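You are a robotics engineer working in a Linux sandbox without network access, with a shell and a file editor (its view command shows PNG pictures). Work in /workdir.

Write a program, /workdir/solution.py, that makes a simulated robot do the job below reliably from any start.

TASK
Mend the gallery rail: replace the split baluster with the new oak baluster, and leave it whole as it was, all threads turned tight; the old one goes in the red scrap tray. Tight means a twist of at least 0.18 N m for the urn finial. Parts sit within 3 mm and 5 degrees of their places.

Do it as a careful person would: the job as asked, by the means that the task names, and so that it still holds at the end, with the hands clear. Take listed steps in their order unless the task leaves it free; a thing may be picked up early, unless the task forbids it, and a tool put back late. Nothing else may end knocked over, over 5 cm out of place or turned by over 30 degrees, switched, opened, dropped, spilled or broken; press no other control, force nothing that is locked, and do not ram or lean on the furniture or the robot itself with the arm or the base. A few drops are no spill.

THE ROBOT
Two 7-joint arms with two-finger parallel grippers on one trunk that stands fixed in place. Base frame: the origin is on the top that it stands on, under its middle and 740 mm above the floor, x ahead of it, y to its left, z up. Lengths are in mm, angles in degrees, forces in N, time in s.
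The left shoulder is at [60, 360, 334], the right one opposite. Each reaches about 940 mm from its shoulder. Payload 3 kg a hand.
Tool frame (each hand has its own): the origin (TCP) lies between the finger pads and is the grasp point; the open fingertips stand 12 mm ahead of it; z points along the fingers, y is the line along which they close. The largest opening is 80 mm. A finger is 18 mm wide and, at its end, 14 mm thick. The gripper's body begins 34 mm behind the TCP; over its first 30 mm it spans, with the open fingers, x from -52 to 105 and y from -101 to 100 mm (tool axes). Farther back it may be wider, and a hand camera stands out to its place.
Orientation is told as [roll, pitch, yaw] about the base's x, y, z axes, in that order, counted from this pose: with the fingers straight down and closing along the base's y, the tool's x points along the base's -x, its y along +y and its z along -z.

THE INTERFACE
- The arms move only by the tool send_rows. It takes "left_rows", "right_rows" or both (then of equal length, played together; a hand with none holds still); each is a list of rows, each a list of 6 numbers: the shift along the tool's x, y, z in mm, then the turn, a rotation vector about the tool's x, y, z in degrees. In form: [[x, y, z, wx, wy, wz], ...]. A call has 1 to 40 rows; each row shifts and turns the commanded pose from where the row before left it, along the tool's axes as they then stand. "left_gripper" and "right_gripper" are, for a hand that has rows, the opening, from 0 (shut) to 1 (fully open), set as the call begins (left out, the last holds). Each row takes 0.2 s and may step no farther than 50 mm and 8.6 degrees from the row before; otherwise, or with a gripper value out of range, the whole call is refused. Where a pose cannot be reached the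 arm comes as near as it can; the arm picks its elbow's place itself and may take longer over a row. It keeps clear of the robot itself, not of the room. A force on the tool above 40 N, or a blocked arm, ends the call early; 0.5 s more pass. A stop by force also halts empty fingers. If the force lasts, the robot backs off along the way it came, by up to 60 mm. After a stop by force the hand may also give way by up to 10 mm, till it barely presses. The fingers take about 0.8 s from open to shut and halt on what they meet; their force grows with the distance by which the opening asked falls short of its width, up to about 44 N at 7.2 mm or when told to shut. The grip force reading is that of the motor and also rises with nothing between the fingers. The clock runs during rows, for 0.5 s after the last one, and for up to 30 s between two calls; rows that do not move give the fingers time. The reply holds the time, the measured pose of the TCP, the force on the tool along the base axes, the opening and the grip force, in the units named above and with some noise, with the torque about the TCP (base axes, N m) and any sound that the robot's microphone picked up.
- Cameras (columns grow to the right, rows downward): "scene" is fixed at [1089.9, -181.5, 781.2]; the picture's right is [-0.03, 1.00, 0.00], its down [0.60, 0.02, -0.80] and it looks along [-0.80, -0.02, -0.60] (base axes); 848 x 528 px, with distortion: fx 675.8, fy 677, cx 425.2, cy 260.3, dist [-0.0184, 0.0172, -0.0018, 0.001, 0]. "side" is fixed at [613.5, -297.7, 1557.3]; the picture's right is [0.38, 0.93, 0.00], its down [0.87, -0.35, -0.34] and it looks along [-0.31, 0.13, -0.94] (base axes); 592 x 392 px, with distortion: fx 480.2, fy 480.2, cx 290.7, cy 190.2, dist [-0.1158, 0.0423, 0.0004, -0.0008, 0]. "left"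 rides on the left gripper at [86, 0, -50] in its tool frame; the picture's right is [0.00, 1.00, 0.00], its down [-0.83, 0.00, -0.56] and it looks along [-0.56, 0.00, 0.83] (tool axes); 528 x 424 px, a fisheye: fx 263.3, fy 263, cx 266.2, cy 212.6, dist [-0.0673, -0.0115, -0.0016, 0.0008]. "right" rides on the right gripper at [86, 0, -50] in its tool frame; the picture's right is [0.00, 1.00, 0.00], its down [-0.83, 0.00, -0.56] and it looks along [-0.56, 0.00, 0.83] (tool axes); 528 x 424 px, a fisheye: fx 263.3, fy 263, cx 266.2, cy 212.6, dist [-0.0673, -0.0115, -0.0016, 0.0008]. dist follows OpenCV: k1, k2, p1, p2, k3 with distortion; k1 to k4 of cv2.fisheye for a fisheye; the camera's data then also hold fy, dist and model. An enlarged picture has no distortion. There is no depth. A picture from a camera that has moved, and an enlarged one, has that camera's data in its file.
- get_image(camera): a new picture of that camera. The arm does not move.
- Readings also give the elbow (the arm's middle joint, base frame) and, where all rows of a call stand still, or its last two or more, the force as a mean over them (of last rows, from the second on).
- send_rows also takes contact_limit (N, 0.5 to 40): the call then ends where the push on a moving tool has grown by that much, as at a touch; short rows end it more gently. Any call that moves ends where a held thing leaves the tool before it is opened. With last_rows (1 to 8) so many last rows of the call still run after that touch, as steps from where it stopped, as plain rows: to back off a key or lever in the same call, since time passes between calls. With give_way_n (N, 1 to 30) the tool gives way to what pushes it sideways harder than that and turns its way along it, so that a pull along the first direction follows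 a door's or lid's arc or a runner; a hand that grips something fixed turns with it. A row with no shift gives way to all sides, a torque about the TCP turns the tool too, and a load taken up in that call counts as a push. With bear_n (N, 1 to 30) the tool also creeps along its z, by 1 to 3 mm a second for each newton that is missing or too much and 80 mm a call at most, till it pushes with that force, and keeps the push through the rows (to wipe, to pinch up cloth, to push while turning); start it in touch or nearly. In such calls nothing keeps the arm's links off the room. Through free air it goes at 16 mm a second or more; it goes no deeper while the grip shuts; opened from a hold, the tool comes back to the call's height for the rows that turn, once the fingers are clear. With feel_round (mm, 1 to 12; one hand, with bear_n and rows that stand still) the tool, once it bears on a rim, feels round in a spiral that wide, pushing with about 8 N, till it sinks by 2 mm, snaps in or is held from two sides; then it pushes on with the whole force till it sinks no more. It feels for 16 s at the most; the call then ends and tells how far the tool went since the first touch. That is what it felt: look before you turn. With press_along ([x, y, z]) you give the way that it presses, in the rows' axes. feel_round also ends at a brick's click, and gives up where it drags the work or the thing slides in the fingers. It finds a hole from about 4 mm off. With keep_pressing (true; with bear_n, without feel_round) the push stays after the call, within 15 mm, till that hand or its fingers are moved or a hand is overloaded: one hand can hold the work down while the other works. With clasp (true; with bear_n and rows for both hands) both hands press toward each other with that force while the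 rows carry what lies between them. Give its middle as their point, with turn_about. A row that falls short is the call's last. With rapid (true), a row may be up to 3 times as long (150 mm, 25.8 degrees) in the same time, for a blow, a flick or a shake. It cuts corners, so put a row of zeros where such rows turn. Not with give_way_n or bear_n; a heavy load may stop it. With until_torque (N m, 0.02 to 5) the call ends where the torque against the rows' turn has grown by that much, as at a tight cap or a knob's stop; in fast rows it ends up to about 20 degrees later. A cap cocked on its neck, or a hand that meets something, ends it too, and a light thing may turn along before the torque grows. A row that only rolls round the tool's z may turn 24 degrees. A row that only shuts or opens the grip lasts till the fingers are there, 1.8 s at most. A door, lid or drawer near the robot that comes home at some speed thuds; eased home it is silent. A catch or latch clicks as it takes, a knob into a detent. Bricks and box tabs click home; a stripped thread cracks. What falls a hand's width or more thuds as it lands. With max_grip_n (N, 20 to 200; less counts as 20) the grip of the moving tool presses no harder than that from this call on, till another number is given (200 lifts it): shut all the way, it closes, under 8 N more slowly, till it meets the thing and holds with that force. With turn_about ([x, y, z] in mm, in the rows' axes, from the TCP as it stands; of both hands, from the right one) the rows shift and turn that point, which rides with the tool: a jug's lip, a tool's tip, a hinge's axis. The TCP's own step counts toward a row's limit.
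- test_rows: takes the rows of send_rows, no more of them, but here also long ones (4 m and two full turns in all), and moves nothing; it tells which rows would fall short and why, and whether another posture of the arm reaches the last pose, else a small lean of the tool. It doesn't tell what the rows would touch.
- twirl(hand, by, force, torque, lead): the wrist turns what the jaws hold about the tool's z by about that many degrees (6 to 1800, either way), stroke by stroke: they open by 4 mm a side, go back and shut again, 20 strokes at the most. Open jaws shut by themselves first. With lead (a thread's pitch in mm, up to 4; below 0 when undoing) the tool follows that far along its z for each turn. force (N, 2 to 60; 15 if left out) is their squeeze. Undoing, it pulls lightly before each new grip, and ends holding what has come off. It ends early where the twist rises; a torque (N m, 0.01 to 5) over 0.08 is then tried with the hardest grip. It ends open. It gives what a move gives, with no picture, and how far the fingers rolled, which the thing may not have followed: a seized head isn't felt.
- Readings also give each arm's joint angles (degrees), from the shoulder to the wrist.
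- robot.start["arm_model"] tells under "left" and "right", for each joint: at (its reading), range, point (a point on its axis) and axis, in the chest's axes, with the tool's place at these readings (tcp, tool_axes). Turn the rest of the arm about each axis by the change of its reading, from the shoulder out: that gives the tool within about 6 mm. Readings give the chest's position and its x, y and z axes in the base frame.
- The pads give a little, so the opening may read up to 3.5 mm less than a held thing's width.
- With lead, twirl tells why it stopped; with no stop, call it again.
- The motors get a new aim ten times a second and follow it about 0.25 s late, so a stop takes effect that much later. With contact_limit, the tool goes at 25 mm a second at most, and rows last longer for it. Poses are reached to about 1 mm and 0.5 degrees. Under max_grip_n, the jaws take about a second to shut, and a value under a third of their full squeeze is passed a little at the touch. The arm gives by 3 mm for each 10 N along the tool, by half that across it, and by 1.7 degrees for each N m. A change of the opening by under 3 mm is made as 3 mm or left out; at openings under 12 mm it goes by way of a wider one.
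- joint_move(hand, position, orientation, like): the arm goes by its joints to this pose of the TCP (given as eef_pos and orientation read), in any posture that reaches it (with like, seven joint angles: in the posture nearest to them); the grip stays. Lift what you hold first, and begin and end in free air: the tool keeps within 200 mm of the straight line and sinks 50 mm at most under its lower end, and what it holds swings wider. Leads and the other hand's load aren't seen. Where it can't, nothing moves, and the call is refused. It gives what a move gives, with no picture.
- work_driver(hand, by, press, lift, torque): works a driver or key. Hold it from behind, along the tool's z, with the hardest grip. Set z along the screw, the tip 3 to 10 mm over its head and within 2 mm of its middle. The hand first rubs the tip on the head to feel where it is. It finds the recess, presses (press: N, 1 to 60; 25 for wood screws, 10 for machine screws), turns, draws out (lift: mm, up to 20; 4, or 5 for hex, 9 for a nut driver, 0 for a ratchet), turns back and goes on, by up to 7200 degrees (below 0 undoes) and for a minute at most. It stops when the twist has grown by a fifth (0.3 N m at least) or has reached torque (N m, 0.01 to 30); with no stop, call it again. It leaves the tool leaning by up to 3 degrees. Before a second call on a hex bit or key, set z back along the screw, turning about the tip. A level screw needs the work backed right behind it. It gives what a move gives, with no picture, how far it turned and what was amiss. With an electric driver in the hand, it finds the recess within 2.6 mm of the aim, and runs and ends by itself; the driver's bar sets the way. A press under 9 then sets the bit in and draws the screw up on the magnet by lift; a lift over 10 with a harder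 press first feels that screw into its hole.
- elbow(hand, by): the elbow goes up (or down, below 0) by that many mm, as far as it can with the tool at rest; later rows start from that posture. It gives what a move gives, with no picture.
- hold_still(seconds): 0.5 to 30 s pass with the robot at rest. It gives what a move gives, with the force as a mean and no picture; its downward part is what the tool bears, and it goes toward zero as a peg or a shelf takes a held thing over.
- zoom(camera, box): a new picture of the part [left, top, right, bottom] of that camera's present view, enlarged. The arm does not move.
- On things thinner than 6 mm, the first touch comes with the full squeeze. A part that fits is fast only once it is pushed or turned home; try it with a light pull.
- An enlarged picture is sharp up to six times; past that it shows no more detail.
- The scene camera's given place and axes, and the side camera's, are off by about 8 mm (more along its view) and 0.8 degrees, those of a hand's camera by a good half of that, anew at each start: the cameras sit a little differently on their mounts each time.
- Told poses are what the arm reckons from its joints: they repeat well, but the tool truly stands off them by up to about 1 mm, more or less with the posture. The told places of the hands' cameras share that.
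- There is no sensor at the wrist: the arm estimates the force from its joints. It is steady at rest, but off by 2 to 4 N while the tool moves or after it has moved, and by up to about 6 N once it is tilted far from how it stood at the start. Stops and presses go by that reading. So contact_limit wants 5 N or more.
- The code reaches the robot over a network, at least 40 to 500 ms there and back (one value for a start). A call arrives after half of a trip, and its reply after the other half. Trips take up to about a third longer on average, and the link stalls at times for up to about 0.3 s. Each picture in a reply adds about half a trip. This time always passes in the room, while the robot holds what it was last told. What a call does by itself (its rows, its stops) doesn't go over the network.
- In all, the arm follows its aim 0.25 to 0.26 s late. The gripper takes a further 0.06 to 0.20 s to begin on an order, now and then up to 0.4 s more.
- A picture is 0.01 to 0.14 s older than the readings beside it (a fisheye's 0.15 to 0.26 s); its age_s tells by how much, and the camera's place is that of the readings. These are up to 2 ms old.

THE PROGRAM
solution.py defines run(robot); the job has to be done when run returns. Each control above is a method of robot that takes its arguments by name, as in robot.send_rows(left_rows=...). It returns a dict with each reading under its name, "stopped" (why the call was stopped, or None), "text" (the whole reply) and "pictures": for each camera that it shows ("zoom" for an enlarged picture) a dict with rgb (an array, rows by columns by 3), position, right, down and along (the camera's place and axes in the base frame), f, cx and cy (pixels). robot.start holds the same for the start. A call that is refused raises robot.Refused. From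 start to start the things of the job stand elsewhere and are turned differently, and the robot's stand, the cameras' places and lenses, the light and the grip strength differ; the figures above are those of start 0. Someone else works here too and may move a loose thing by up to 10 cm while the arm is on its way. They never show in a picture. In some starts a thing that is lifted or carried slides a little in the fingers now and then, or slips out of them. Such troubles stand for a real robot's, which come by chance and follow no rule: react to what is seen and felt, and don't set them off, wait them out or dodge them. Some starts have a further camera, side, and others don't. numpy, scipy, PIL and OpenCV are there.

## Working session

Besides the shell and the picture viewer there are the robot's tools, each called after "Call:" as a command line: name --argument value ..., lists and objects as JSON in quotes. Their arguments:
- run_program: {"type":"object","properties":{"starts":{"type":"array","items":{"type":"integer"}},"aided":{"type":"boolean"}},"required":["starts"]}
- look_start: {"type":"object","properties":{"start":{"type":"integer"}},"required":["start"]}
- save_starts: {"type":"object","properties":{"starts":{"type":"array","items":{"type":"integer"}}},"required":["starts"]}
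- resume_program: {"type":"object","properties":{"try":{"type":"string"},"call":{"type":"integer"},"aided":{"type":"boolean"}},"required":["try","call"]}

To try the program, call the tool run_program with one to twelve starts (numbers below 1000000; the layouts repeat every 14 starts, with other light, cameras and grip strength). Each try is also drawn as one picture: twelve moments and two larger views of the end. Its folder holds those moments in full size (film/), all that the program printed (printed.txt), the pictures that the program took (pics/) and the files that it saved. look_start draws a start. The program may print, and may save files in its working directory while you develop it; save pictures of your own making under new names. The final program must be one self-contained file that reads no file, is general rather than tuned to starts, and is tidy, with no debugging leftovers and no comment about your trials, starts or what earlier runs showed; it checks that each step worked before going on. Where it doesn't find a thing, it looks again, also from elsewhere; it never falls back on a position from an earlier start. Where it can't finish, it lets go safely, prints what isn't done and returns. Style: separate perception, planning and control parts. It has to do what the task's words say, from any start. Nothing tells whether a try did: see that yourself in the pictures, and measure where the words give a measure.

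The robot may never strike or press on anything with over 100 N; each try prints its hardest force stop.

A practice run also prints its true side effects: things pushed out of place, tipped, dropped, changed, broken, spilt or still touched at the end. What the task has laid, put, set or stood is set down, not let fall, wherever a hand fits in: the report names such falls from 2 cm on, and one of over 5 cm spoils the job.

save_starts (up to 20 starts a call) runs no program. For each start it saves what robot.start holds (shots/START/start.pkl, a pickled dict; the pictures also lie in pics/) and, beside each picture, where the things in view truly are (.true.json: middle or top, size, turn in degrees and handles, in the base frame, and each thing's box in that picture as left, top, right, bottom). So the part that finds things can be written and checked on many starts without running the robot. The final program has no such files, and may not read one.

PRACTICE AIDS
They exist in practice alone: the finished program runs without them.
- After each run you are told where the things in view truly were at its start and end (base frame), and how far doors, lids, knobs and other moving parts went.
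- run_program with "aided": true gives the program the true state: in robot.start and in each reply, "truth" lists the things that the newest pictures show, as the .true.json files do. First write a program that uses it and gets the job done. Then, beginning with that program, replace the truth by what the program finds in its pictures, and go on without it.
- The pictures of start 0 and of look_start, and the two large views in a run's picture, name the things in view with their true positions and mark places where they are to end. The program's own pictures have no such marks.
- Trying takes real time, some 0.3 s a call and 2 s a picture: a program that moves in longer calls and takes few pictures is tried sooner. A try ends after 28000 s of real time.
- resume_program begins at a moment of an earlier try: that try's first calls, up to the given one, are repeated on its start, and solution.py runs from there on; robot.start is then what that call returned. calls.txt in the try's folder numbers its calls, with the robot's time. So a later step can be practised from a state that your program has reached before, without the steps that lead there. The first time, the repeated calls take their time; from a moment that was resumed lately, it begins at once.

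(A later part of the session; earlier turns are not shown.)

```bash
cd /workdir; wc -l src/*; cat src/47_joiner.py src/50_job.py
```

```text
   160 src/00_head.py
   214 src/10_models.py
   304 src/20_sight.py
   110 src/25_scene.py
   303 src/30_arm.py
   238 src/35_plan.py
   249 src/40_control.py
   301 src/45_scout.py
   221 src/47_joiner.py
   156 src/50_job.py
  2256 total


# =============================================================================
# Control: handling the parts
# =============================================================================

SQUARED_BY_PADS = np.array([1, 0, 1, 0, 1, 0])
PAST_A_HELD_RAIL = (150, -150, 125, -125)   # how far aside the camera sees past it
MOST_TURNS = 10
SNUG, TIGHT, TIGHT_ENOUGH = 0.3, 0.33, 0.24   # N m


class Joiner:
    """Takes parts up, sets them down, fits them and turns their threads."""

    def __init__(self, body, scout):
        self.body, self.scout, self.scene = body, scout, body.scene

    def look_at(self, hand, part, access):
        """Goes to where an access begins and measures the part there."""
        self.body.rest(self.body.other(hand))
        self.body.travel(hand, access.postures[0])
        self.remeasure(hand, part)

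    def remeasure(self, hand, part):
        """Measures a part, which has to be about where it was."""
        before = part.pose
        self.scout.measure(hand, part)
        if misplacement(part, before, part.pose) > 12:
            raise Trouble(f"the {part.name} has been moved")

    def approach(self, hand, part, grasp, access):
        """Brings the open fingers round a part."""
        hand.open(opening_for(part, grasp))
        self.look_at(hand, part, access)
        _, near, T = way_in(part, part.pose @ grasp)
        hand.line(near, trim=0.6)
        self.scout.confirm(hand, part)
        hand.way_back = [near]
        hand.glide(T)
        hand.settle([X * 20, -X * 20], 0.4)

    def seize(self, hand, part, grasp):
        offset, base = part.offset, part.base
        miss = untwist(inverse(hand.pose) @ part.pose @ grasp)
        hand.close()
        part.put(twist(miss * SQUARED_BY_PADS) @ inverse(grasp), hand)
        if not hand.grips(part):
            part.put(offset, base)
            raise Trouble(f"the fingers did not get the {part.name}")

    def take(self, hand, part, grasp, access):
        on_frame = part.base is self.scene.frame
        self.approach(hand, part, grasp, access)
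        out, part.tight = way_out(part, hand.aim, on_frame), False
        if on_frame and part.kind is FINIAL_KIND:
            self.unscrew(hand, part, grasp, access)
        else:
            self.seize(hand, part, grasp)
        part.astray = False
        hand.way_back = out
        hand.back_out()
        self.scout.measure_held(hand, part)

    def bring(self, hand, part, access):
        """Carries a held part to its place, and leaves it there."""
        scene, place = self.scene, access.place
        if place.base is scene.tray:
            self.look_at(hand, scene.tray, access)
        elif place.base is scene.top_rail:
            over = hand.arm.tool_at(access.postures[0])[0]
            if self.body.visit(hand, [over @ pose(Y * aside) for aside in PAST_A_HELD_RAIL]):
                self.remeasure(hand, scene.top_rail)
        self.body.travel(hand, access.postures[-1])
        if place.base is not scene.frame:
            self.set_down(hand, part, place)
        elif part.kind is FINIAL_KIND:
            self.screw_on(hand, part, access)
        else:
            self.fit_in(hand, part, place)
        self.leave(hand, part)

    def leave(self, hand, part):
        hand.open(opening_for(part, inverse(part.pose) @ hand.aim))
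        hand.way_back = hand.way_back[-1:] if part.tight else [backed(hand.aim, APPROACH)]
        hand.back_out()
        if part.tight:
            self.scout.measure(hand, self.scene.frame)
        self.scout.confirm(hand, part)

    def set_down(self, hand, part, place):
        self.scout.measure_held(hand, part)
        T = place.pose @ inverse(part.offset)
        hand.line(raised(T, 45), trim=0.6)
        hand.way_back = way_out(part, T, False)
        hand.glide(raised(T, 8))
        if not hand.lower(raised(T, -4)) or abs(hand.pose[2, 3] - T[2, 3]) > 4:
            raise Trouble(f"the {part.name} did not come to rest where it should")
        part.put(place.pose)

    def let_go(self, hand):
        """Lowers a held part straight down onto whatever is there, and leaves it."""
        part, start = self.body.held(hand), hand.aim
        hand.line(raised(start, -self.body.load(hand).lowest(start[None])[0] - 4), step=4, contact_limit=7)
        hand.open(hand.opening)
        part.lose()
        hand.way_back = [backed(hand.aim, APPROACH)]

    def fit_in(self, hand, part, place):
        """Lowers a baluster into its mortise, or a rail over the studs."""
        pins, entry = handling(part).pins, handling(part).entry
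        for _ in range(3):
            self.scout.measure_held(hand, part)
            if part.kind is BALUSTER_KIND:
                self.scout.measure(hand, self.scene.frame)
            T = place.pose @ inverse(part.offset)
            for above in way_out(part, T, True)[::-1]:
                hand.line(above, trim=0.6)
            hand.way_back = way_out(part, T, True)
            hand.glide(raised(T, entry + 5))
            hand.settle(apply(part.offset, pins))
            if self.sinks(hand, part, place, T, entry - 8) and self.sinks(hand, part, place, T, 0):
                return part.put(place.offset, self.scene.frame)
            hand.back_out()
        raise Trouble(f"the {part.name} does not go into its place")

    def sinks(self, hand, part, place, T, height):
        """Lowers a held part to a height over its seat; tells whether it got there squarely."""
        hand.lower(raised(T, height or -3))
        self.scout.measure_held(hand, part)
        pins = handling(part).pins
        return np.abs(apply(part.pose, pins) - apply(raised(place.pose, height), pins)).max() < 3

    def stroke(self, hand, access, ahead=0.0):
        """The rolls from the planned grasp at which a forward stroke at a finial begins and ends."""
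        low, high = (hand.room_to_roll(roll, ahead) for roll in access.rolls)
        length = min(high - low, LONGEST_STROKE)
        if length < LEAST_STROKE / 2:
            raise Trouble("there is no room to turn the finial")
        first = np.clip(-length / 2, low, high - length)
        return first, first + length

    def unscrew(self, hand, part, grasp, access):
        """From open fingers round a finial to holding it just over its stud. While it turns, it counts as lost."""
        first, last = self.stroke(hand, access)
        roll, travel = 0.0, max(part.offset[2, 3] - FINIAL_SEAT - 1, 0)
        part.lose()
        hand.open(handling(part).width + 14)
        for needed in THREAD_LENGTH + THREAD_PITCH * np.array([0.6, 2.5, 5]):
            while travel < needed:
                risen = hand.aim[2, 3] - FINIAL_SEAT - FINIAL_GRIP
                hand.roll(last - roll, hand.opening, min(travel, THREAD_LENGTH) - risen)
                hand.roll(first - last, 0)
                roll, travel = first, travel + THREAD_PITCH * (last - first) / 360
            hand.roll(-roll, hand.opening)
            roll, T = 0.0, hand.aim
            hand.settle([Z * 0], 0.5)
            hand.close()
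            part.put(inverse(grasp), hand)
            hand.way_back = [raised(T, 30)]
            if not hand.line(raised(T, 11), step=3, contact_limit=12) and self.scout.stays_down(hand, part):
                return
            part.lose()
            hand.line(T, step=3)
        raise Trouble("the finial does not come off")

    def screw_on(self, hand, part, access):
        self.scout.measure_held(hand, part)
        if angle_between(part.offset[:3, 2], -Z) > 3 or np.hypot(*part.offset[:2, 3]) > 2.5:
            raise Trouble("the finial sits askew in the fingers")
        self.scout.measure(hand, self.scene.frame)
        foot, entry = self.scout.stud_foot(hand, part), handling(part).entry
        first, last = self.stroke(hand, access, hand.aim[2, 3] - foot[2] - FINIAL_GRIP - entry / 2)
        on_axis = tool_down(foot + Z * FINIAL_GRIP, heading(-hand.aim[:3, 0]))
        T = pose(foot, on_axis[:3, :3]) @ pose(-part.offset[:3, 3])
        hand.way_back = way_out(part, T, True)
        hand.line(raised(T, entry + 6), trim=0.6)
        hand.settle([part.offset[:3, 3]])
        if not hand.lower(raised(T, entry - 5)):
            raise Trouble("the finial did not meet its stud")
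        hand.roll(np.clip(last, 0, 40))
        part.lose()
        hand.roll(first - np.clip(last, 0, 40), handling(part).width + 14)
        self.tighten(hand, part, raised(on_axis, THREAD_LENGTH) @ turn(Z, first), last - first)

    def retighten(self, hand, part, grasp, access):
        self.approach(hand, part, grasp, access)
        first, last = self.stroke(hand, access)
        hand.roll(first)
        part.lose()
        self.tighten(hand, part, hand.aim, last - first)
        self.leave(hand, part)

    def tighten(self, hand, part, start, length):
        """Turns a finial down its thread, by strokes that each begin at the pose start, till it proves tight."""
        depth = start[2, 3] - FINIAL_SEAT - FINIAL_GRIP
        for turned_so_far in np.arange(length, MOST_TURNS * 360, length):
            snug = hand.twirl(length, SNUG)
            again = raised(start, -min(THREAD_PITCH * turned_so_far / 360, depth))
            if snug:
                hand.roll_to(pose((*hand.pose[:2, 3], again[2, 3]), again[:3, :3]))
                part.tight = self.twist_borne(hand, min(length, 30)) > TIGHT_ENOUGH
                if part.tight:
                    return part.put(part.seat, self.scene.frame)
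                hand.open(hand.opening)
            hand.roll_to(again)
        part.astray = True
        raise Trouble("the finial does not come tight")

    def twist_borne(self, hand, most_roll):
        """Turns on in small steps with a light grip; gives the highest twist that the thread took."""
        idle = hand.twist_felt()
        hand.close(25)
        idle, felt = (idle + hand.twist_felt()) / 2, [0.0]
        most = 0.0
        while 2 * len(felt) <= most_roll and most < TIGHT:
            hand.roll(2)
            hand.send([STILL])
            felt.append(hand.twist_felt() - idle)
            most = max(most, np.mean(felt[-2:]))
        return most


# =============================================================================
# The job
# =============================================================================

MOST_SETBACKS, MOST_IN_A_ROW = 25, 7


class Job:
    """Does whatever step the state of the scene calls for, till none is left."""

    def __init__(self, robot):
        hands = Link(robot).hands
        self.scene = Scene([hand.arm.foot for hand in hands.values()])
        self.body = Body(hands, self.scene)
        self.dispatcher = Dispatcher(self.body.planner)
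        self.scout = Scout(self.body)
        self.joiner = Joiner(self.body, self.scout)
        self.inspected = False
        self.setbacks = []

    def due_steps(self):
        """The steps that can come next, each as its name and a function that does it, the first choice first."""
        scene, body, dispatcher, split = self.scene, self.body, self.dispatcher, self.scene.split
        if split is None:
            return [("find the parts", lambda: self.scout.explore(body.hands[HANDS[len(self.setbacks) % 2]]))]
        for hand in body.hands.values():
            if body.held(hand):
                return [(f"put the {body.held(hand).name} aside", lambda: self.put_aside(hand))]
        for part in scene.parts:
            if part.lost:
                return [(f"find the {part.name}", lambda: self.scout.search(part))]
        missing = sorted((part for part in scene.loose() if part.seat is not None and part is not split),
                         key=lambda part: part.seat[2, 3])
        wrong = [part for part in scene.seated() if part.astray or part is split]
        lowest = min((part.seat[2, 3] for part in wrong + missing), default=np.inf)
        in_the_way = wrong + [part for part in scene.seated() if part.seat[2, 3] > lowest]
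        top = max(in_the_way, key=lambda part: part.seat[2, 3], default=None)
        slack = [part for part in scene.finials if part.base is scene.frame and not part.tight]
        scrap = [(f"scrap the {split.name}", lambda: self.move(split, dispatcher.scrap_places()))] * (not scene.in_tray(split))
        if top is split:
            return scrap
        if top:
            return [(f"take off the {top.name}", lambda: self.move(top, dispatcher.parking_with_room_left(top)))]
        if slack:
            return scrap + [("tighten the finial", lambda: self.retighten(slack[0]))]
        if missing:
            return scrap + [(f"fit the {missing[0].name}", lambda: self.move(missing[0], dispatcher.seat(missing[0])))]
        return scrap or [("check the result", self.inspect)] * (not self.inspected)

    def next_step(self):
        """The step to take now, or None when all is done. One that keeps failing lets another go first."""
        return min(self.due_steps(), key=lambda step: self.setbacks.count(step[0]) // 2, default=None)

    def ready(self, arm):
        """The hand of an arm, its camera calibrated."""
        hand = self.body.hands[arm.name]
        if not hand.calibrated:
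            self.scout.calibrate(hand)
        return hand

    def move(self, part, goals):
        """Brings a part to one of the goals or, where that cannot be done in one go, to a better place on the table."""
        self.inspected = False
        try:
            transfer = self.dispatcher.transfer(part, goals)
        except Trouble:
            self.carry_out(part, self.dispatcher.transfer(part, self.dispatcher.stopovers(part, goals)))
            raise Trouble(f"the {part.name} needed a stopover")
        self.carry_out(part, transfer)

    def carry_out(self, part, transfer):
        arm, grasp, pick, drop = transfer
        hand = self.ready(arm)
        if drop.place.base is self.scene.frame and is_rail(part):
            self.joiner.look_at(hand, self.scene.frame, drop)
        self.joiner.take(hand, part, grasp, pick)
        self.joiner.bring(hand, part, drop)

    def put_aside(self, hand):
        """Parks the part that a hand holds or, where there is no room for it, puts it back in its seat."""
        part, dispatcher = self.body.held(hand), self.dispatcher
        for goals in (dispatcher.parking(part), dispatcher.seat(part)):
            for drop in dispatcher.drops(hand.arm, part, inverse(part.offset), goals, hand.arm.q):
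                with suppress(NoWay):
                    return self.joiner.bring(hand, part, drop)
        raise Trouble(f"no place for the {part.name}")

    def retighten(self, part):
        for arm, grasp, pick in self.dispatcher.picks(part, handling(part).grasps):
            return self.joiner.retighten(self.ready(arm), part, grasp, pick)
        raise Trouble("no way to get at the finial")

    def inspect(self):
        self.scout.inspect()
        self.inspected = True

    def recover(self):
        """Brings both hands into free air after a step has gone wrong."""
        for hand in self.body.hands.values():
            part = self.body.held(hand)
            if part and not hand.grips(part):
                part.lose()
            with suppress(Trouble):
                if not self.body.held(hand):
                    hand.open(hand.opening)
                hand.back_out()
            hand.way_back = []

    def work(self):
        streak = 0
        while len(self.setbacks) < MOST_SETBACKS and streak < MOST_IN_A_ROW:
            step = self.next_step()
            if step is None:
                return
            try:
                print(f"Step: {step[0]}")
                step[1]()
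                streak = 0
            except Trouble as trouble:
                print(f"Setback: {trouble}")
                self.setbacks.append(step[0])
                streak += 1
                self.recover()

    def open_points(self):
        """All that is not done."""
        scene = self.scene
        if scene.split is None:
            return ["the parts have not all been found"]
        points = [f"a {part.name} is not in its place" for part in scene.parts
                  if part.seat is not None and part is not scene.split and (part.base is not scene.frame or part.astray)]
        points += ["a finial is not tight" for part in scene.finials if not part.tight]
        points += ["the split baluster is not in the tray"] * (not scene.in_tray(scene.split))
        return points or ["the result has not been checked"] * (not self.inspected)

    def finish(self):
        """Leaves the hands empty and clear, and tells how the job stands."""
        for hand in self.body.hands.values():
            for attempt in (self.put_aside, self.joiner.let_go):
                if self.body.held(hand):
                    with suppress(Trouble):
                        attempt(hand)
                    self.recover()
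        for hand in self.body.hands.values():
            with suppress(Trouble):
                self.body.rest(hand)
        points = self.open_points()
        print(f"Not done: {'; '.join(points)}." if points else "The gallery rail is mended.")


def run(robot):
    job = Job(robot)
    job.work()
    job.finish()
```

```bash
cd /workdir; cat src/00_head.py src/45_scout.py
```

```text
"""Replace the split baluster of the gallery rail.

The rail is taken apart from the top (finials, top rail, sub rail), the split
baluster is laid in the scrap tray, the new one is set in its mortise, and the
parts go back in the order of the assembly card.

Sections: geometry, part models, perception, planning, control, the job.
Lengths are in mm, angles in degrees, poses are 4 x 4 matrices.
"""
import re
from collections import deque, namedtuple
from contextlib import suppress
from copy import copy
from functools import cached_property
from itertools import product

import cv2
import numpy as np
from scipy import ndimage
from scipy.optimize import least_squares
from scipy.spatial.transform import Rotation

HANDS = ("left", "right")


class Trouble(Exception):
    """A step did not work as planned."""


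class NoWay(Trouble):
    """The arm cannot or will not get to a place."""


# =============================================================================
# Geometry
# =============================================================================

X, Y, Z = np.eye(3)
FINGERS_DOWN = np.diag([-1.0, 1.0, -1.0])
CORNERS = np.array(list(product((-1, 1), repeat=3)))


def pose(position=(0, 0, 0), axes=np.eye(3)):
    T = np.eye(4)
    T[:3, :3], T[:3, 3] = axes, position
    return T


def rotation(vector):
    return Rotation.from_rotvec(vector, degrees=True).as_matrix()


def rotation_vector(R):
    return Rotation.from_matrix(R).as_rotvec(degrees=True)


def turn(axis, angle):
    return pose(axes=rotation(axis * angle))


def flat_pose(x, y, z=0.0, yaw=0.0):
    return pose((x, y, z), rotation(Z * yaw))


def shifted(T, offset):
    return pose(T[:3, 3] + offset, T[:3, :3])


def inverse(T):
    return pose(-T[:3, :3].T @ T[:3, 3], T[:3, :3].T)


def apply(T, points):
    return np.asarray(points, float) @ T[:3, :3].T + T[:3, 3]


def twist(six):
    """The pose given by a shift and a rotation vector."""
    return pose(six[:3], rotation(six[3:]))


def untwist(T):
    return np.r_[T[:3, 3], rotation_vector(T[:3, :3])]


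def rigid(T):
    """The same pose, rid of the rounding errors that products pile up."""
    return twist(untwist(T))


def heading(vector):
    return np.degrees(np.arctan2(vector[1], vector[0]))


def angle_between(a, b):
    return np.degrees(np.arctan2(np.linalg.norm(np.cross(a, b)), np.dot(a, b)))


def unit(v):
    return v / np.maximum(np.linalg.norm(v, axis=-1, keepdims=True), 1e-9)


def tool_down(position, yaw):
    return pose(position, rotation(Z * yaw) @ FINGERS_DOWN)


def interpolate(A, B, step, swing):
    """Poses on the straight way from A (left out) to B."""
    move, spin = B[:3, 3] - A[:3, 3], rotation_vector(A[:3, :3].T @ B[:3, :3])
    count = int(np.ceil(max(np.linalg.norm(move) / step, np.linalg.norm(spin) / swing, 1e-6)))
    return [pose(A[:3, 3] + move * s, A[:3, :3] @ rotation(spin * s))
            for s in np.arange(1, count + 1) / count]


class Boxes:
    """A set of oriented boxes."""

    def __init__(self, centre=(), axes=(), half=()):
        self.centre = np.reshape(centre, (-1, 3))
        self.axes = np.reshape(axes, (-1, 3, 3))
        self.half = np.reshape(half, (-1, 3))

    @classmethod
    def spanning(cls, *spans):
        """Boxes along the axes, each given as (x0, x1, y0, y1, z0, z1)."""
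        spans = np.reshape(spans, (-1, 3, 2))
        return cls(spans.mean(2), [np.eye(3)] * len(spans), np.ptp(spans, axis=2) / 2)

    def __add__(self, other):
        return Boxes(np.r_[self.centre, other.centre], np.r_[self.axes, other.axes],
                     np.r_[self.half, other.half])

    def at(self, T):
        return Boxes(apply(T, self.centre), T[:3, :3] @ self.axes, self.half)

    def distance(self, points):
        """Signed distance of points (..., 3) from each box (..., boxes)."""
        local = (points[..., None, None, :] - self.centre[:, None]) @ self.axes
        out = np.abs(local[..., 0, :]) - self.half
        return np.linalg.norm(np.maximum(out, 0), axis=-1) + np.minimum(out.max(-1), 0)

    def gap(self, poses, other):
        """Lower bound of the distance to other boxes, with these carried to each of the poses."""
        if not len(self.half) or not len(other.half):
            return np.full(len(poses), np.inf)
        axes = poses[:, None, :3, :3] @ self.axes
        centre = self.centre @ poses[:, :3, :3].transpose(0, 2, 1) + poses[:, None, :3, 3]
        offset = (other.centre - centre[:, :, None])[..., None, :]
        overlap = np.abs(axes.transpose(0, 1, 3, 2)[:, :, None] @ other.axes)
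        along_own = (np.abs(offset @ axes[:, :, None])[..., 0, :] - self.half[:, None]
                     - (overlap @ other.half[..., None])[..., 0])
        along_other = (np.abs(offset @ other.axes)[..., 0, :] - other.half
                       - (self.half[:, None, None] @ overlap)[..., 0, :])
        return np.maximum(along_own.max(-1), along_other.max(-1)).min((1, 2))

    def lowest(self, poses):
        """Height of the lowest corner at each of the poses."""
        up = poses[:, 2, :3]
        reach = (np.abs(np.einsum("ni,bij->nbj", up, self.axes)) * self.half).sum(-1)
        return (up @ self.centre.T + poses[:, 2, 3:] - reach).min(1)


# =============================================================================
# Control: looking for parts and measuring them
# =============================================================================

SURVEY = np.array([(400, 250, 0), (300, -50, 0), (100, -150, 0), (-50, 150, 0)], float)
AROUND = np.array([(0, 0, 0), (110, 110, 0), (-110, 110, 0), (0, -150, 0)], float)
GALLERY_SLABS = [(394, 48, 176), (400, 62, 20)]
SHAFT = np.outer(np.arange(14, 128, 2), Z)
ROUGH_MATCH, GOOD_MATCH, PLAIN_MATCH = 0.4, 0.55, 0.7
FINE_SPREAD = np.array([1.5, 1.5, 1.5, 0.6, 0.6, 1.2])
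FRAME_SPREAD = (4, 4, 1, 0.15, 0.15, 1.2)
LEANING_SPREAD = (8, 8, 10, 8, 7, 4)
HELD_SPREAD = (4, 0.5, 4, 0.5, 5, 0.5)


def level_with(part, T):
    """The middle of a part at pose T, with z up and x the way that it is longest."""
    boxes = part.kind.boxes
    longest = T[:3, np.argmax(boxes.half.max(0))]
    return flat_pose(*apply(T, boxes.centre.mean(0)), heading(longest))


def misplacement(part, A, B):
    """How far a part's corners lie apart between two of its poses."""
    corners = part.kind.boxes.centre[0] + part.kind.boxes.half[0] * CORNERS
    return np.linalg.norm(apply(A, corners) - apply(B, corners), axis=1).max()


def poses_over(part, T):
    """Tool poses from which to see a loose part at pose T, the best first."""
    level = level_with(part, T)
    return [viewing_pose(level[:3, 3], heading(level[:3, 0]) + side, far)
            for far in (280, 380, 500) for side in (90, -90, 45, -45, 135, -135, 0, 180)]


def poses_beside(frame):
    """Tool poses from which to see all of the gallery from the side, the best first."""
    target, yaw = apply(frame.pose, Z * 120), heading(frame.pose[:3, 0])
    return [viewing_pose(target, yaw + bearing, far, lean)
            for lean in (25, 12) for far in (330, 400) for bearing in (90, 270, 65, 115, 245, 295)]


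def fit_resting(close, far, part, guesses, others):
    """The best fit of a loose part near one of the guesses: flat on the table, unless it plainly leans on something."""
    shape, level = part.kind.shape, level_with(part, guesses[0])
    flat = max((fit_pose(close, shape, guess, (4, 4, 0.05, 0.05, 0.05, 3), others, level) for guess in guesses),
               key=lambda fit: fit.match)
    if flat.match > PLAIN_MATCH or part.kind is TRAY_KIND:
        return flat
    rough = [fit_pose(close + far, shape, raised(guess, 10), LEANING_SPREAD, others, level) for guess in guesses]
    leaning = max((fit_pose(close, shape, fit.pose, FINE_SPREAD, others, level) for fit in rough), key=lambda fit: fit.match)
    return leaning if leaning.match > flat.match + 0.08 else flat


class Scout:
    """Keeps the scene up to date with the hands' cameras."""

    def __init__(self, body):
        self.body, self.scene = body, body.scene
        self.views = []

    def overview(self, hand, targets, **options):
        """Pictures of places on the table from high up."""
        views = []
        for target in targets:
            away = heading(target - hand.arm.foot)
            poses = [viewing_pose(target, away + side, 540) for side in (180, 135, -135, 90, -90, 0)]
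            if self.body.visit(hand, poses, **options):
                views.append(hand.look())
        return views

    def explore(self, hand):
        """Gets to know the table, the gallery with its split baluster, the new one and the tray."""
        scene = self.scene
        views = self.overview(hand, SURVEY)
        if not views:
            raise Trouble("there is no place to look from")
        hand.mount.cast = colour_cast(views)
        self.views += views
        scene.table.map(self.views)
        if not self.find_gallery(self.views):
            raise Trouble("the gallery is not in sight")
        whole, enlarged = self.calibrate(hand)
        self.views += whole
        scene.table.map(self.views)
        split = self.find_split(enlarged)
        for part in (scene.tray, scene.new):
            if not self.recognise(hand, part, self.views):
                self.search(part)
        scene.mark_clutter()
        scene.split, scene.new.seat, split.name = split, split.seat, "split baluster"

    def find_gallery(self, views):
        """Picks the gallery out in these views. Tells whether it did."""
        scene = self.scene
        slabs = GALLERY_SLABS[scene.top_rail.base is not scene.frame:]
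        fits = [fit_pose([view], scene.assembly(), guess, (8, 8, 4, 0.6, 0.6, 3))
                for guess in outline_candidates(views, "wood", slabs, scene.table.inside > 0) for view in views]
        fits = [fit for fit in fits if fit.match > 0.45]
        if not fits:
            return False
        T = max(fits, key=lambda fit: fit.match * min(fit.count, 300)).pose
        if scene.frame.offset is not None and T[:3, 0] @ scene.frame.pose[:3, 0] < 0:
            T = T @ turn(Z, 180)
        scene.frame.note(flat_pose(*T[:2, 3], 0, heading(T[:3, 0])))
        return True

    def calibrate(self, hand):
        """Measures where the camera sits on the tool, by looking at the gallery from several sides.

        Gives the whole and the enlarged pictures that it took.
        """
        scene, sightings, whole, enlarged = self.scene, [], [], []
        shape, others = scene.assembly(), scene.screens([scene.frame] + scene.seated())
        target, yaw = apply(scene.frame.pose, Z * 110), heading(scene.frame.pose[:3, 0])
        for bearing, lean in ((90, 15), (45, 0), (315, 0), (270, 15), (225, 0), (135, 0)):
            if not self.body.visit(hand, [viewing_pose(target, yaw + bearing, far, lean) for far in (330, 390)]):
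                continue
            whole.append(hand.look())
            rough = fit_pose(whole[-1:], shape, scene.frame.pose, (7, 7, 5, 0.6, 0.6, 1.5), others)
            views = hand.close_ups(shape.at(rough.pose), others, 3)
            fit = fit_pose(views, shape, rough.pose, (2, 2, 2, 0.6, 0.6, 0.6), others)
            if fit.match > GOOD_MATCH:
                sightings.append((views[0].tool, hand.mount.pose, fit))
                enlarged += views
        if len(sightings) < 3:
            raise Trouble(f"the {hand.name} camera could not be calibrated")
        hand.mount.pose, frame = solve_mount(sightings)
        scene.frame.note(frame)
        hand.mount.cast, hand.calibrated = colour_cast(whole), True
        return whole, enlarged

    def taped(self, part, views):
        """How plainly a band of blue tape shows on a baluster, from 0 to 1."""
        shares = share_of_colour(views, apply(part.pose, SHAFT), "blue", self.scene.screens([part]))
        return ndimage.uniform_filter1d(shares, 3).max()

    def find_split(self, views):
        marks = [self.taped(baluster, views) for baluster in self.scene.balusters]
        second, best = sorted(marks)[-2:]
        if best < second + 0.2:
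            raise Trouble("no baluster is marked as split")
        return self.scene.balusters[np.argmax(marks)]

    def recognise(self, hand, part, views):
        """Picks a loose part out in these views and makes sure of it from close by. Tells whether it did."""
        scene, kind = self.scene, part.kind
        known = [other for other in scene.standing([part, scene.tray]) if not other.lost]
        taken = scene.boxes([other for other in scene.parts if other not in known])
        others = solid(taken)
        allowed = (scene.table.inside > 0) & (scene.footprint(known) > 0)
        candidates = []
        for size, restings in resting_sizes(kind).items():
            for spot in outline_candidates(views, kind.colour, [size], allowed, others):
                guesses = [spot @ resting for resting in restings]
                fits = [fit_pose(views, kind.shape, guess, (5, 5, 0.05, 0.05, 0.05, 5), others, spot) for guess in guesses]
                candidates.append((max(fit.match for fit in fits), [fit.pose for fit in fits]))
        for match, guesses in sorted(candidates, key=lambda candidate: -candidate[0])[:3]:
            if match > 0.25 and self.body.visit(hand, poses_over(part, guesses[0])):
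                close = hand.close_ups(kind.shape.at(guesses[0]), others, 15)
                fit = fit_resting(close, views, part, guesses, others)
                middle = level_with(part, fit.pose)[:3, 3]
                if fit.match > GOOD_MATCH and fit.count > 100 and (taken.distance(middle) > 0).all():
                    part.note(fit.pose)
                    return True
        return False

    def find_in_seat(self, part, within):
        """Looks whether a part that was lost within that distance of its seat is in it, or nearly. Tells whether it is."""
        scene = self.scene
        if part.seat is None or part.offset is None:
            return False
        seat = min(turns_of(part, part.seat), key=lambda T: misplacement(part, scene.frame.pose @ T, part.pose))
        if misplacement(part, scene.frame.pose @ seat, part.pose) > within:
            return False
        hand = self.post(poses_beside(scene.frame))
        views, others = self.measure(hand, scene.frame), scene.screens([part])
        fits = [fit_pose(views, part.kind.shape, scene.frame.pose @ raised(seat, rise), (2, 2, 5, 3, 3, 1), others)
                for rise in np.linspace(0, handling(part).entry, 4)]
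        fit = max(fits, key=lambda fit: fit.match)
        if fit.match < GOOD_MATCH or fit.count < 30:
            return False
        found = inverse(scene.frame.pose) @ fit.pose
        if part.kind is FINIAL_KIND:
            rise = np.clip(found[2, 3] - seat[2, 3], 0, THREAD_LENGTH)
            if part.tight and rise > 2:
                part.astray, part.tight = True, False
            part.put(raised(seat, rise), scene.frame)
        else:
            part.astray = misplacement(part, found, seat) > 2.5
            part.put(found if part.astray else seat, scene.frame)
        return True

    def search(self, part):
        """Looks for a lost part where it was, round there, then all over the table, with either hand."""
        if self.find_in_seat(part, 20):
            return
        rounds = [(SURVEY, 2500)] if part.offset is None else [(part.middle * [1, 1, 0] + AROUND, 20), (SURVEY, 2500)]
        for hand in sorted(self.body.hands.values(), key=lambda hand: not hand.calibrated):
            for targets, attempts in rounds:
                views = self.overview(hand, targets, attempts=attempts)
                if part is self.scene.frame:
                    if self.find_gallery(views):
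                        return
                    continue
                if not hand.calibrated:
                    self.calibrate(hand)
                if self.recognise(hand, part, views) or (targets is not SURVEY and self.find_in_seat(part, 130)):
                    return
        raise Trouble(f"the {part.name} was not found")

    def sight(self, hand, shape, guess, spread, others, pivot):
        """Fits a shape in the whole picture, then in enlarged parts of it. Gives its pose and those, or None."""
        fit = fit_pose([hand.look()], shape, guess, spread, others, pivot)
        if fit.match > ROUGH_MATCH:
            views = hand.close_ups(shape.at(fit.pose), others, 3)
            fit = fit_pose(views, shape, fit.pose, np.minimum(spread, FINE_SPREAD), others,
                           fit.pose @ inverse(guess) @ pivot)
            if fit.match > GOOD_MATCH:
                return fit.pose, views
        return None, []

    def measure(self, hand, part):
        """Measures a loose part, or the frame that bears it, from where the hand is. Gives the pictures."""
        scene, held = self.scene, self.body.held(hand)
        blind = held.kind.shape.blank().at(held.pose) if held else Shape()
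        if scene.frame in (part, part.base):
            part, shape, spread = scene.frame, scene.assembly(), FRAME_SPREAD
            others, pivot = scene.screens([part] + scene.seated()), part.pose
        else:
            shape, spread = part.kind.shape, (3, 3, 0.05, 0.05, 0.05, 2)
            others, pivot = scene.screens([part]), level_with(part, part.pose)
        T, views = self.sight(hand, shape, part.pose, spread, others + blind, pivot)
        if T is None:
            part.lose()
            raise Trouble(f"the {part.name} is not where it was")
        part.note(T)
        return views

    def confirm(self, hand, part):
        """Makes sure at a glance that a part is still where it is taken to be."""
        fit = fit_pose([hand.look()], part.kind.shape, part.pose, (1.5, 1.5, 0.05, 0.05, 0.05, 0.5),
                       self.scene.screens([part]), level_with(part, part.pose))
        if fit.match < ROUGH_MATCH or misplacement(part, fit.pose, part.pose) > 4:
            part.lose()
            raise Trouble(f"the {part.name} is not where it was")

    def measure_held(self, hand, part):
        """Measures how a part lies between the fingers."""
        if not hand.grips(part):
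            raise Trouble(f"the {part.name} has left the fingers")
        for spread in (HELD_SPREAD, np.multiply(HELD_SPREAD, [3, 1, 3, 1, 3, 1])):
            T, _ = self.sight(hand, part.kind.shape, part.pose, spread, self.scene.screens(), hand.pose)
            if T is not None:
                return part.note(T)
        raise Trouble(f"the {part.name} does not lie properly in the fingers")

    def stays_down(self, hand, part):
        """Whether the frame has stayed on the table while a finial was lifted off it."""
        scene, seat = self.scene, self.scene.frame.pose @ part.seat
        fit = fit_pose([hand.look()], scene.assembly(), scene.frame.pose, (2, 2, 6, 0.2, 0.8, 0.5),
                       FINIAL.blank().at(part.pose), seat)
        return fit.match > ROUGH_MATCH and (fit.pose @ part.seat)[2, 3] < seat[2, 3] + 5

    def stud_foot(self, hand, part):
        """Where the stud for a held finial comes out of the top rail."""
        scene, seat = self.scene, self.scene.frame.pose @ part.seat
        shape = STUD.at(pose(-Z * FINIAL_SEAT)) + hole(circle(3.55, 0))
        others = FINIAL.blank().at(part.pose) + TOP_RAIL.blank().at(scene.top_rail.pose)
        views = hand.close_ups(turned((15, 0), (15, 1)).at(seat), others, 3)
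        fit = fit_pose(views, shape, seat, (1.5, 1.5, 0.02, 0.02, 0.02, 0.01), others)
        return (fit.pose if fit.match > GOOD_MATCH else seat)[:3, 3]

    def out_of_place(self, poses):
        """The parts on the frame that do not look seated from one of these poses."""
        scene = self.scene
        views = self.measure(self.post(poses), scene.frame)
        fits = {part: fit_pose(views, part.kind.shape, part.pose, (0.3, 0.3, 3, 0.3, 0.5, 0.01), scene.screens([part]))
                for part in scene.seated()}
        return {part for part, fit in fits.items()
                if fit.count > 30 and (fit.match < ROUGH_MATCH or misplacement(part, fit.pose, part.pose) > 2.5)}

    def inspect(self):
        """Looks at the mended gallery from the side and into the tray, and notes what is out of place."""
        scene, poses = self.scene, poses_beside(self.scene.frame)
        suspects = self.out_of_place(poses)
        if suspects:
            for part in suspects & self.out_of_place(poses[::-1]):
                part.astray = True
        hand = self.post(poses_over(scene.tray, scene.tray.pose))
        self.measure(hand, scene.tray)
        self.measure(hand, scene.split)

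    def post(self, poses):
        """Brings a calibrated hand to one of these poses, and gives that hand."""
        for hand in self.body.hands.values():
            if hand.calibrated and self.body.visit(hand, poses):
                return hand
        raise Trouble("there is no place to look from")
```

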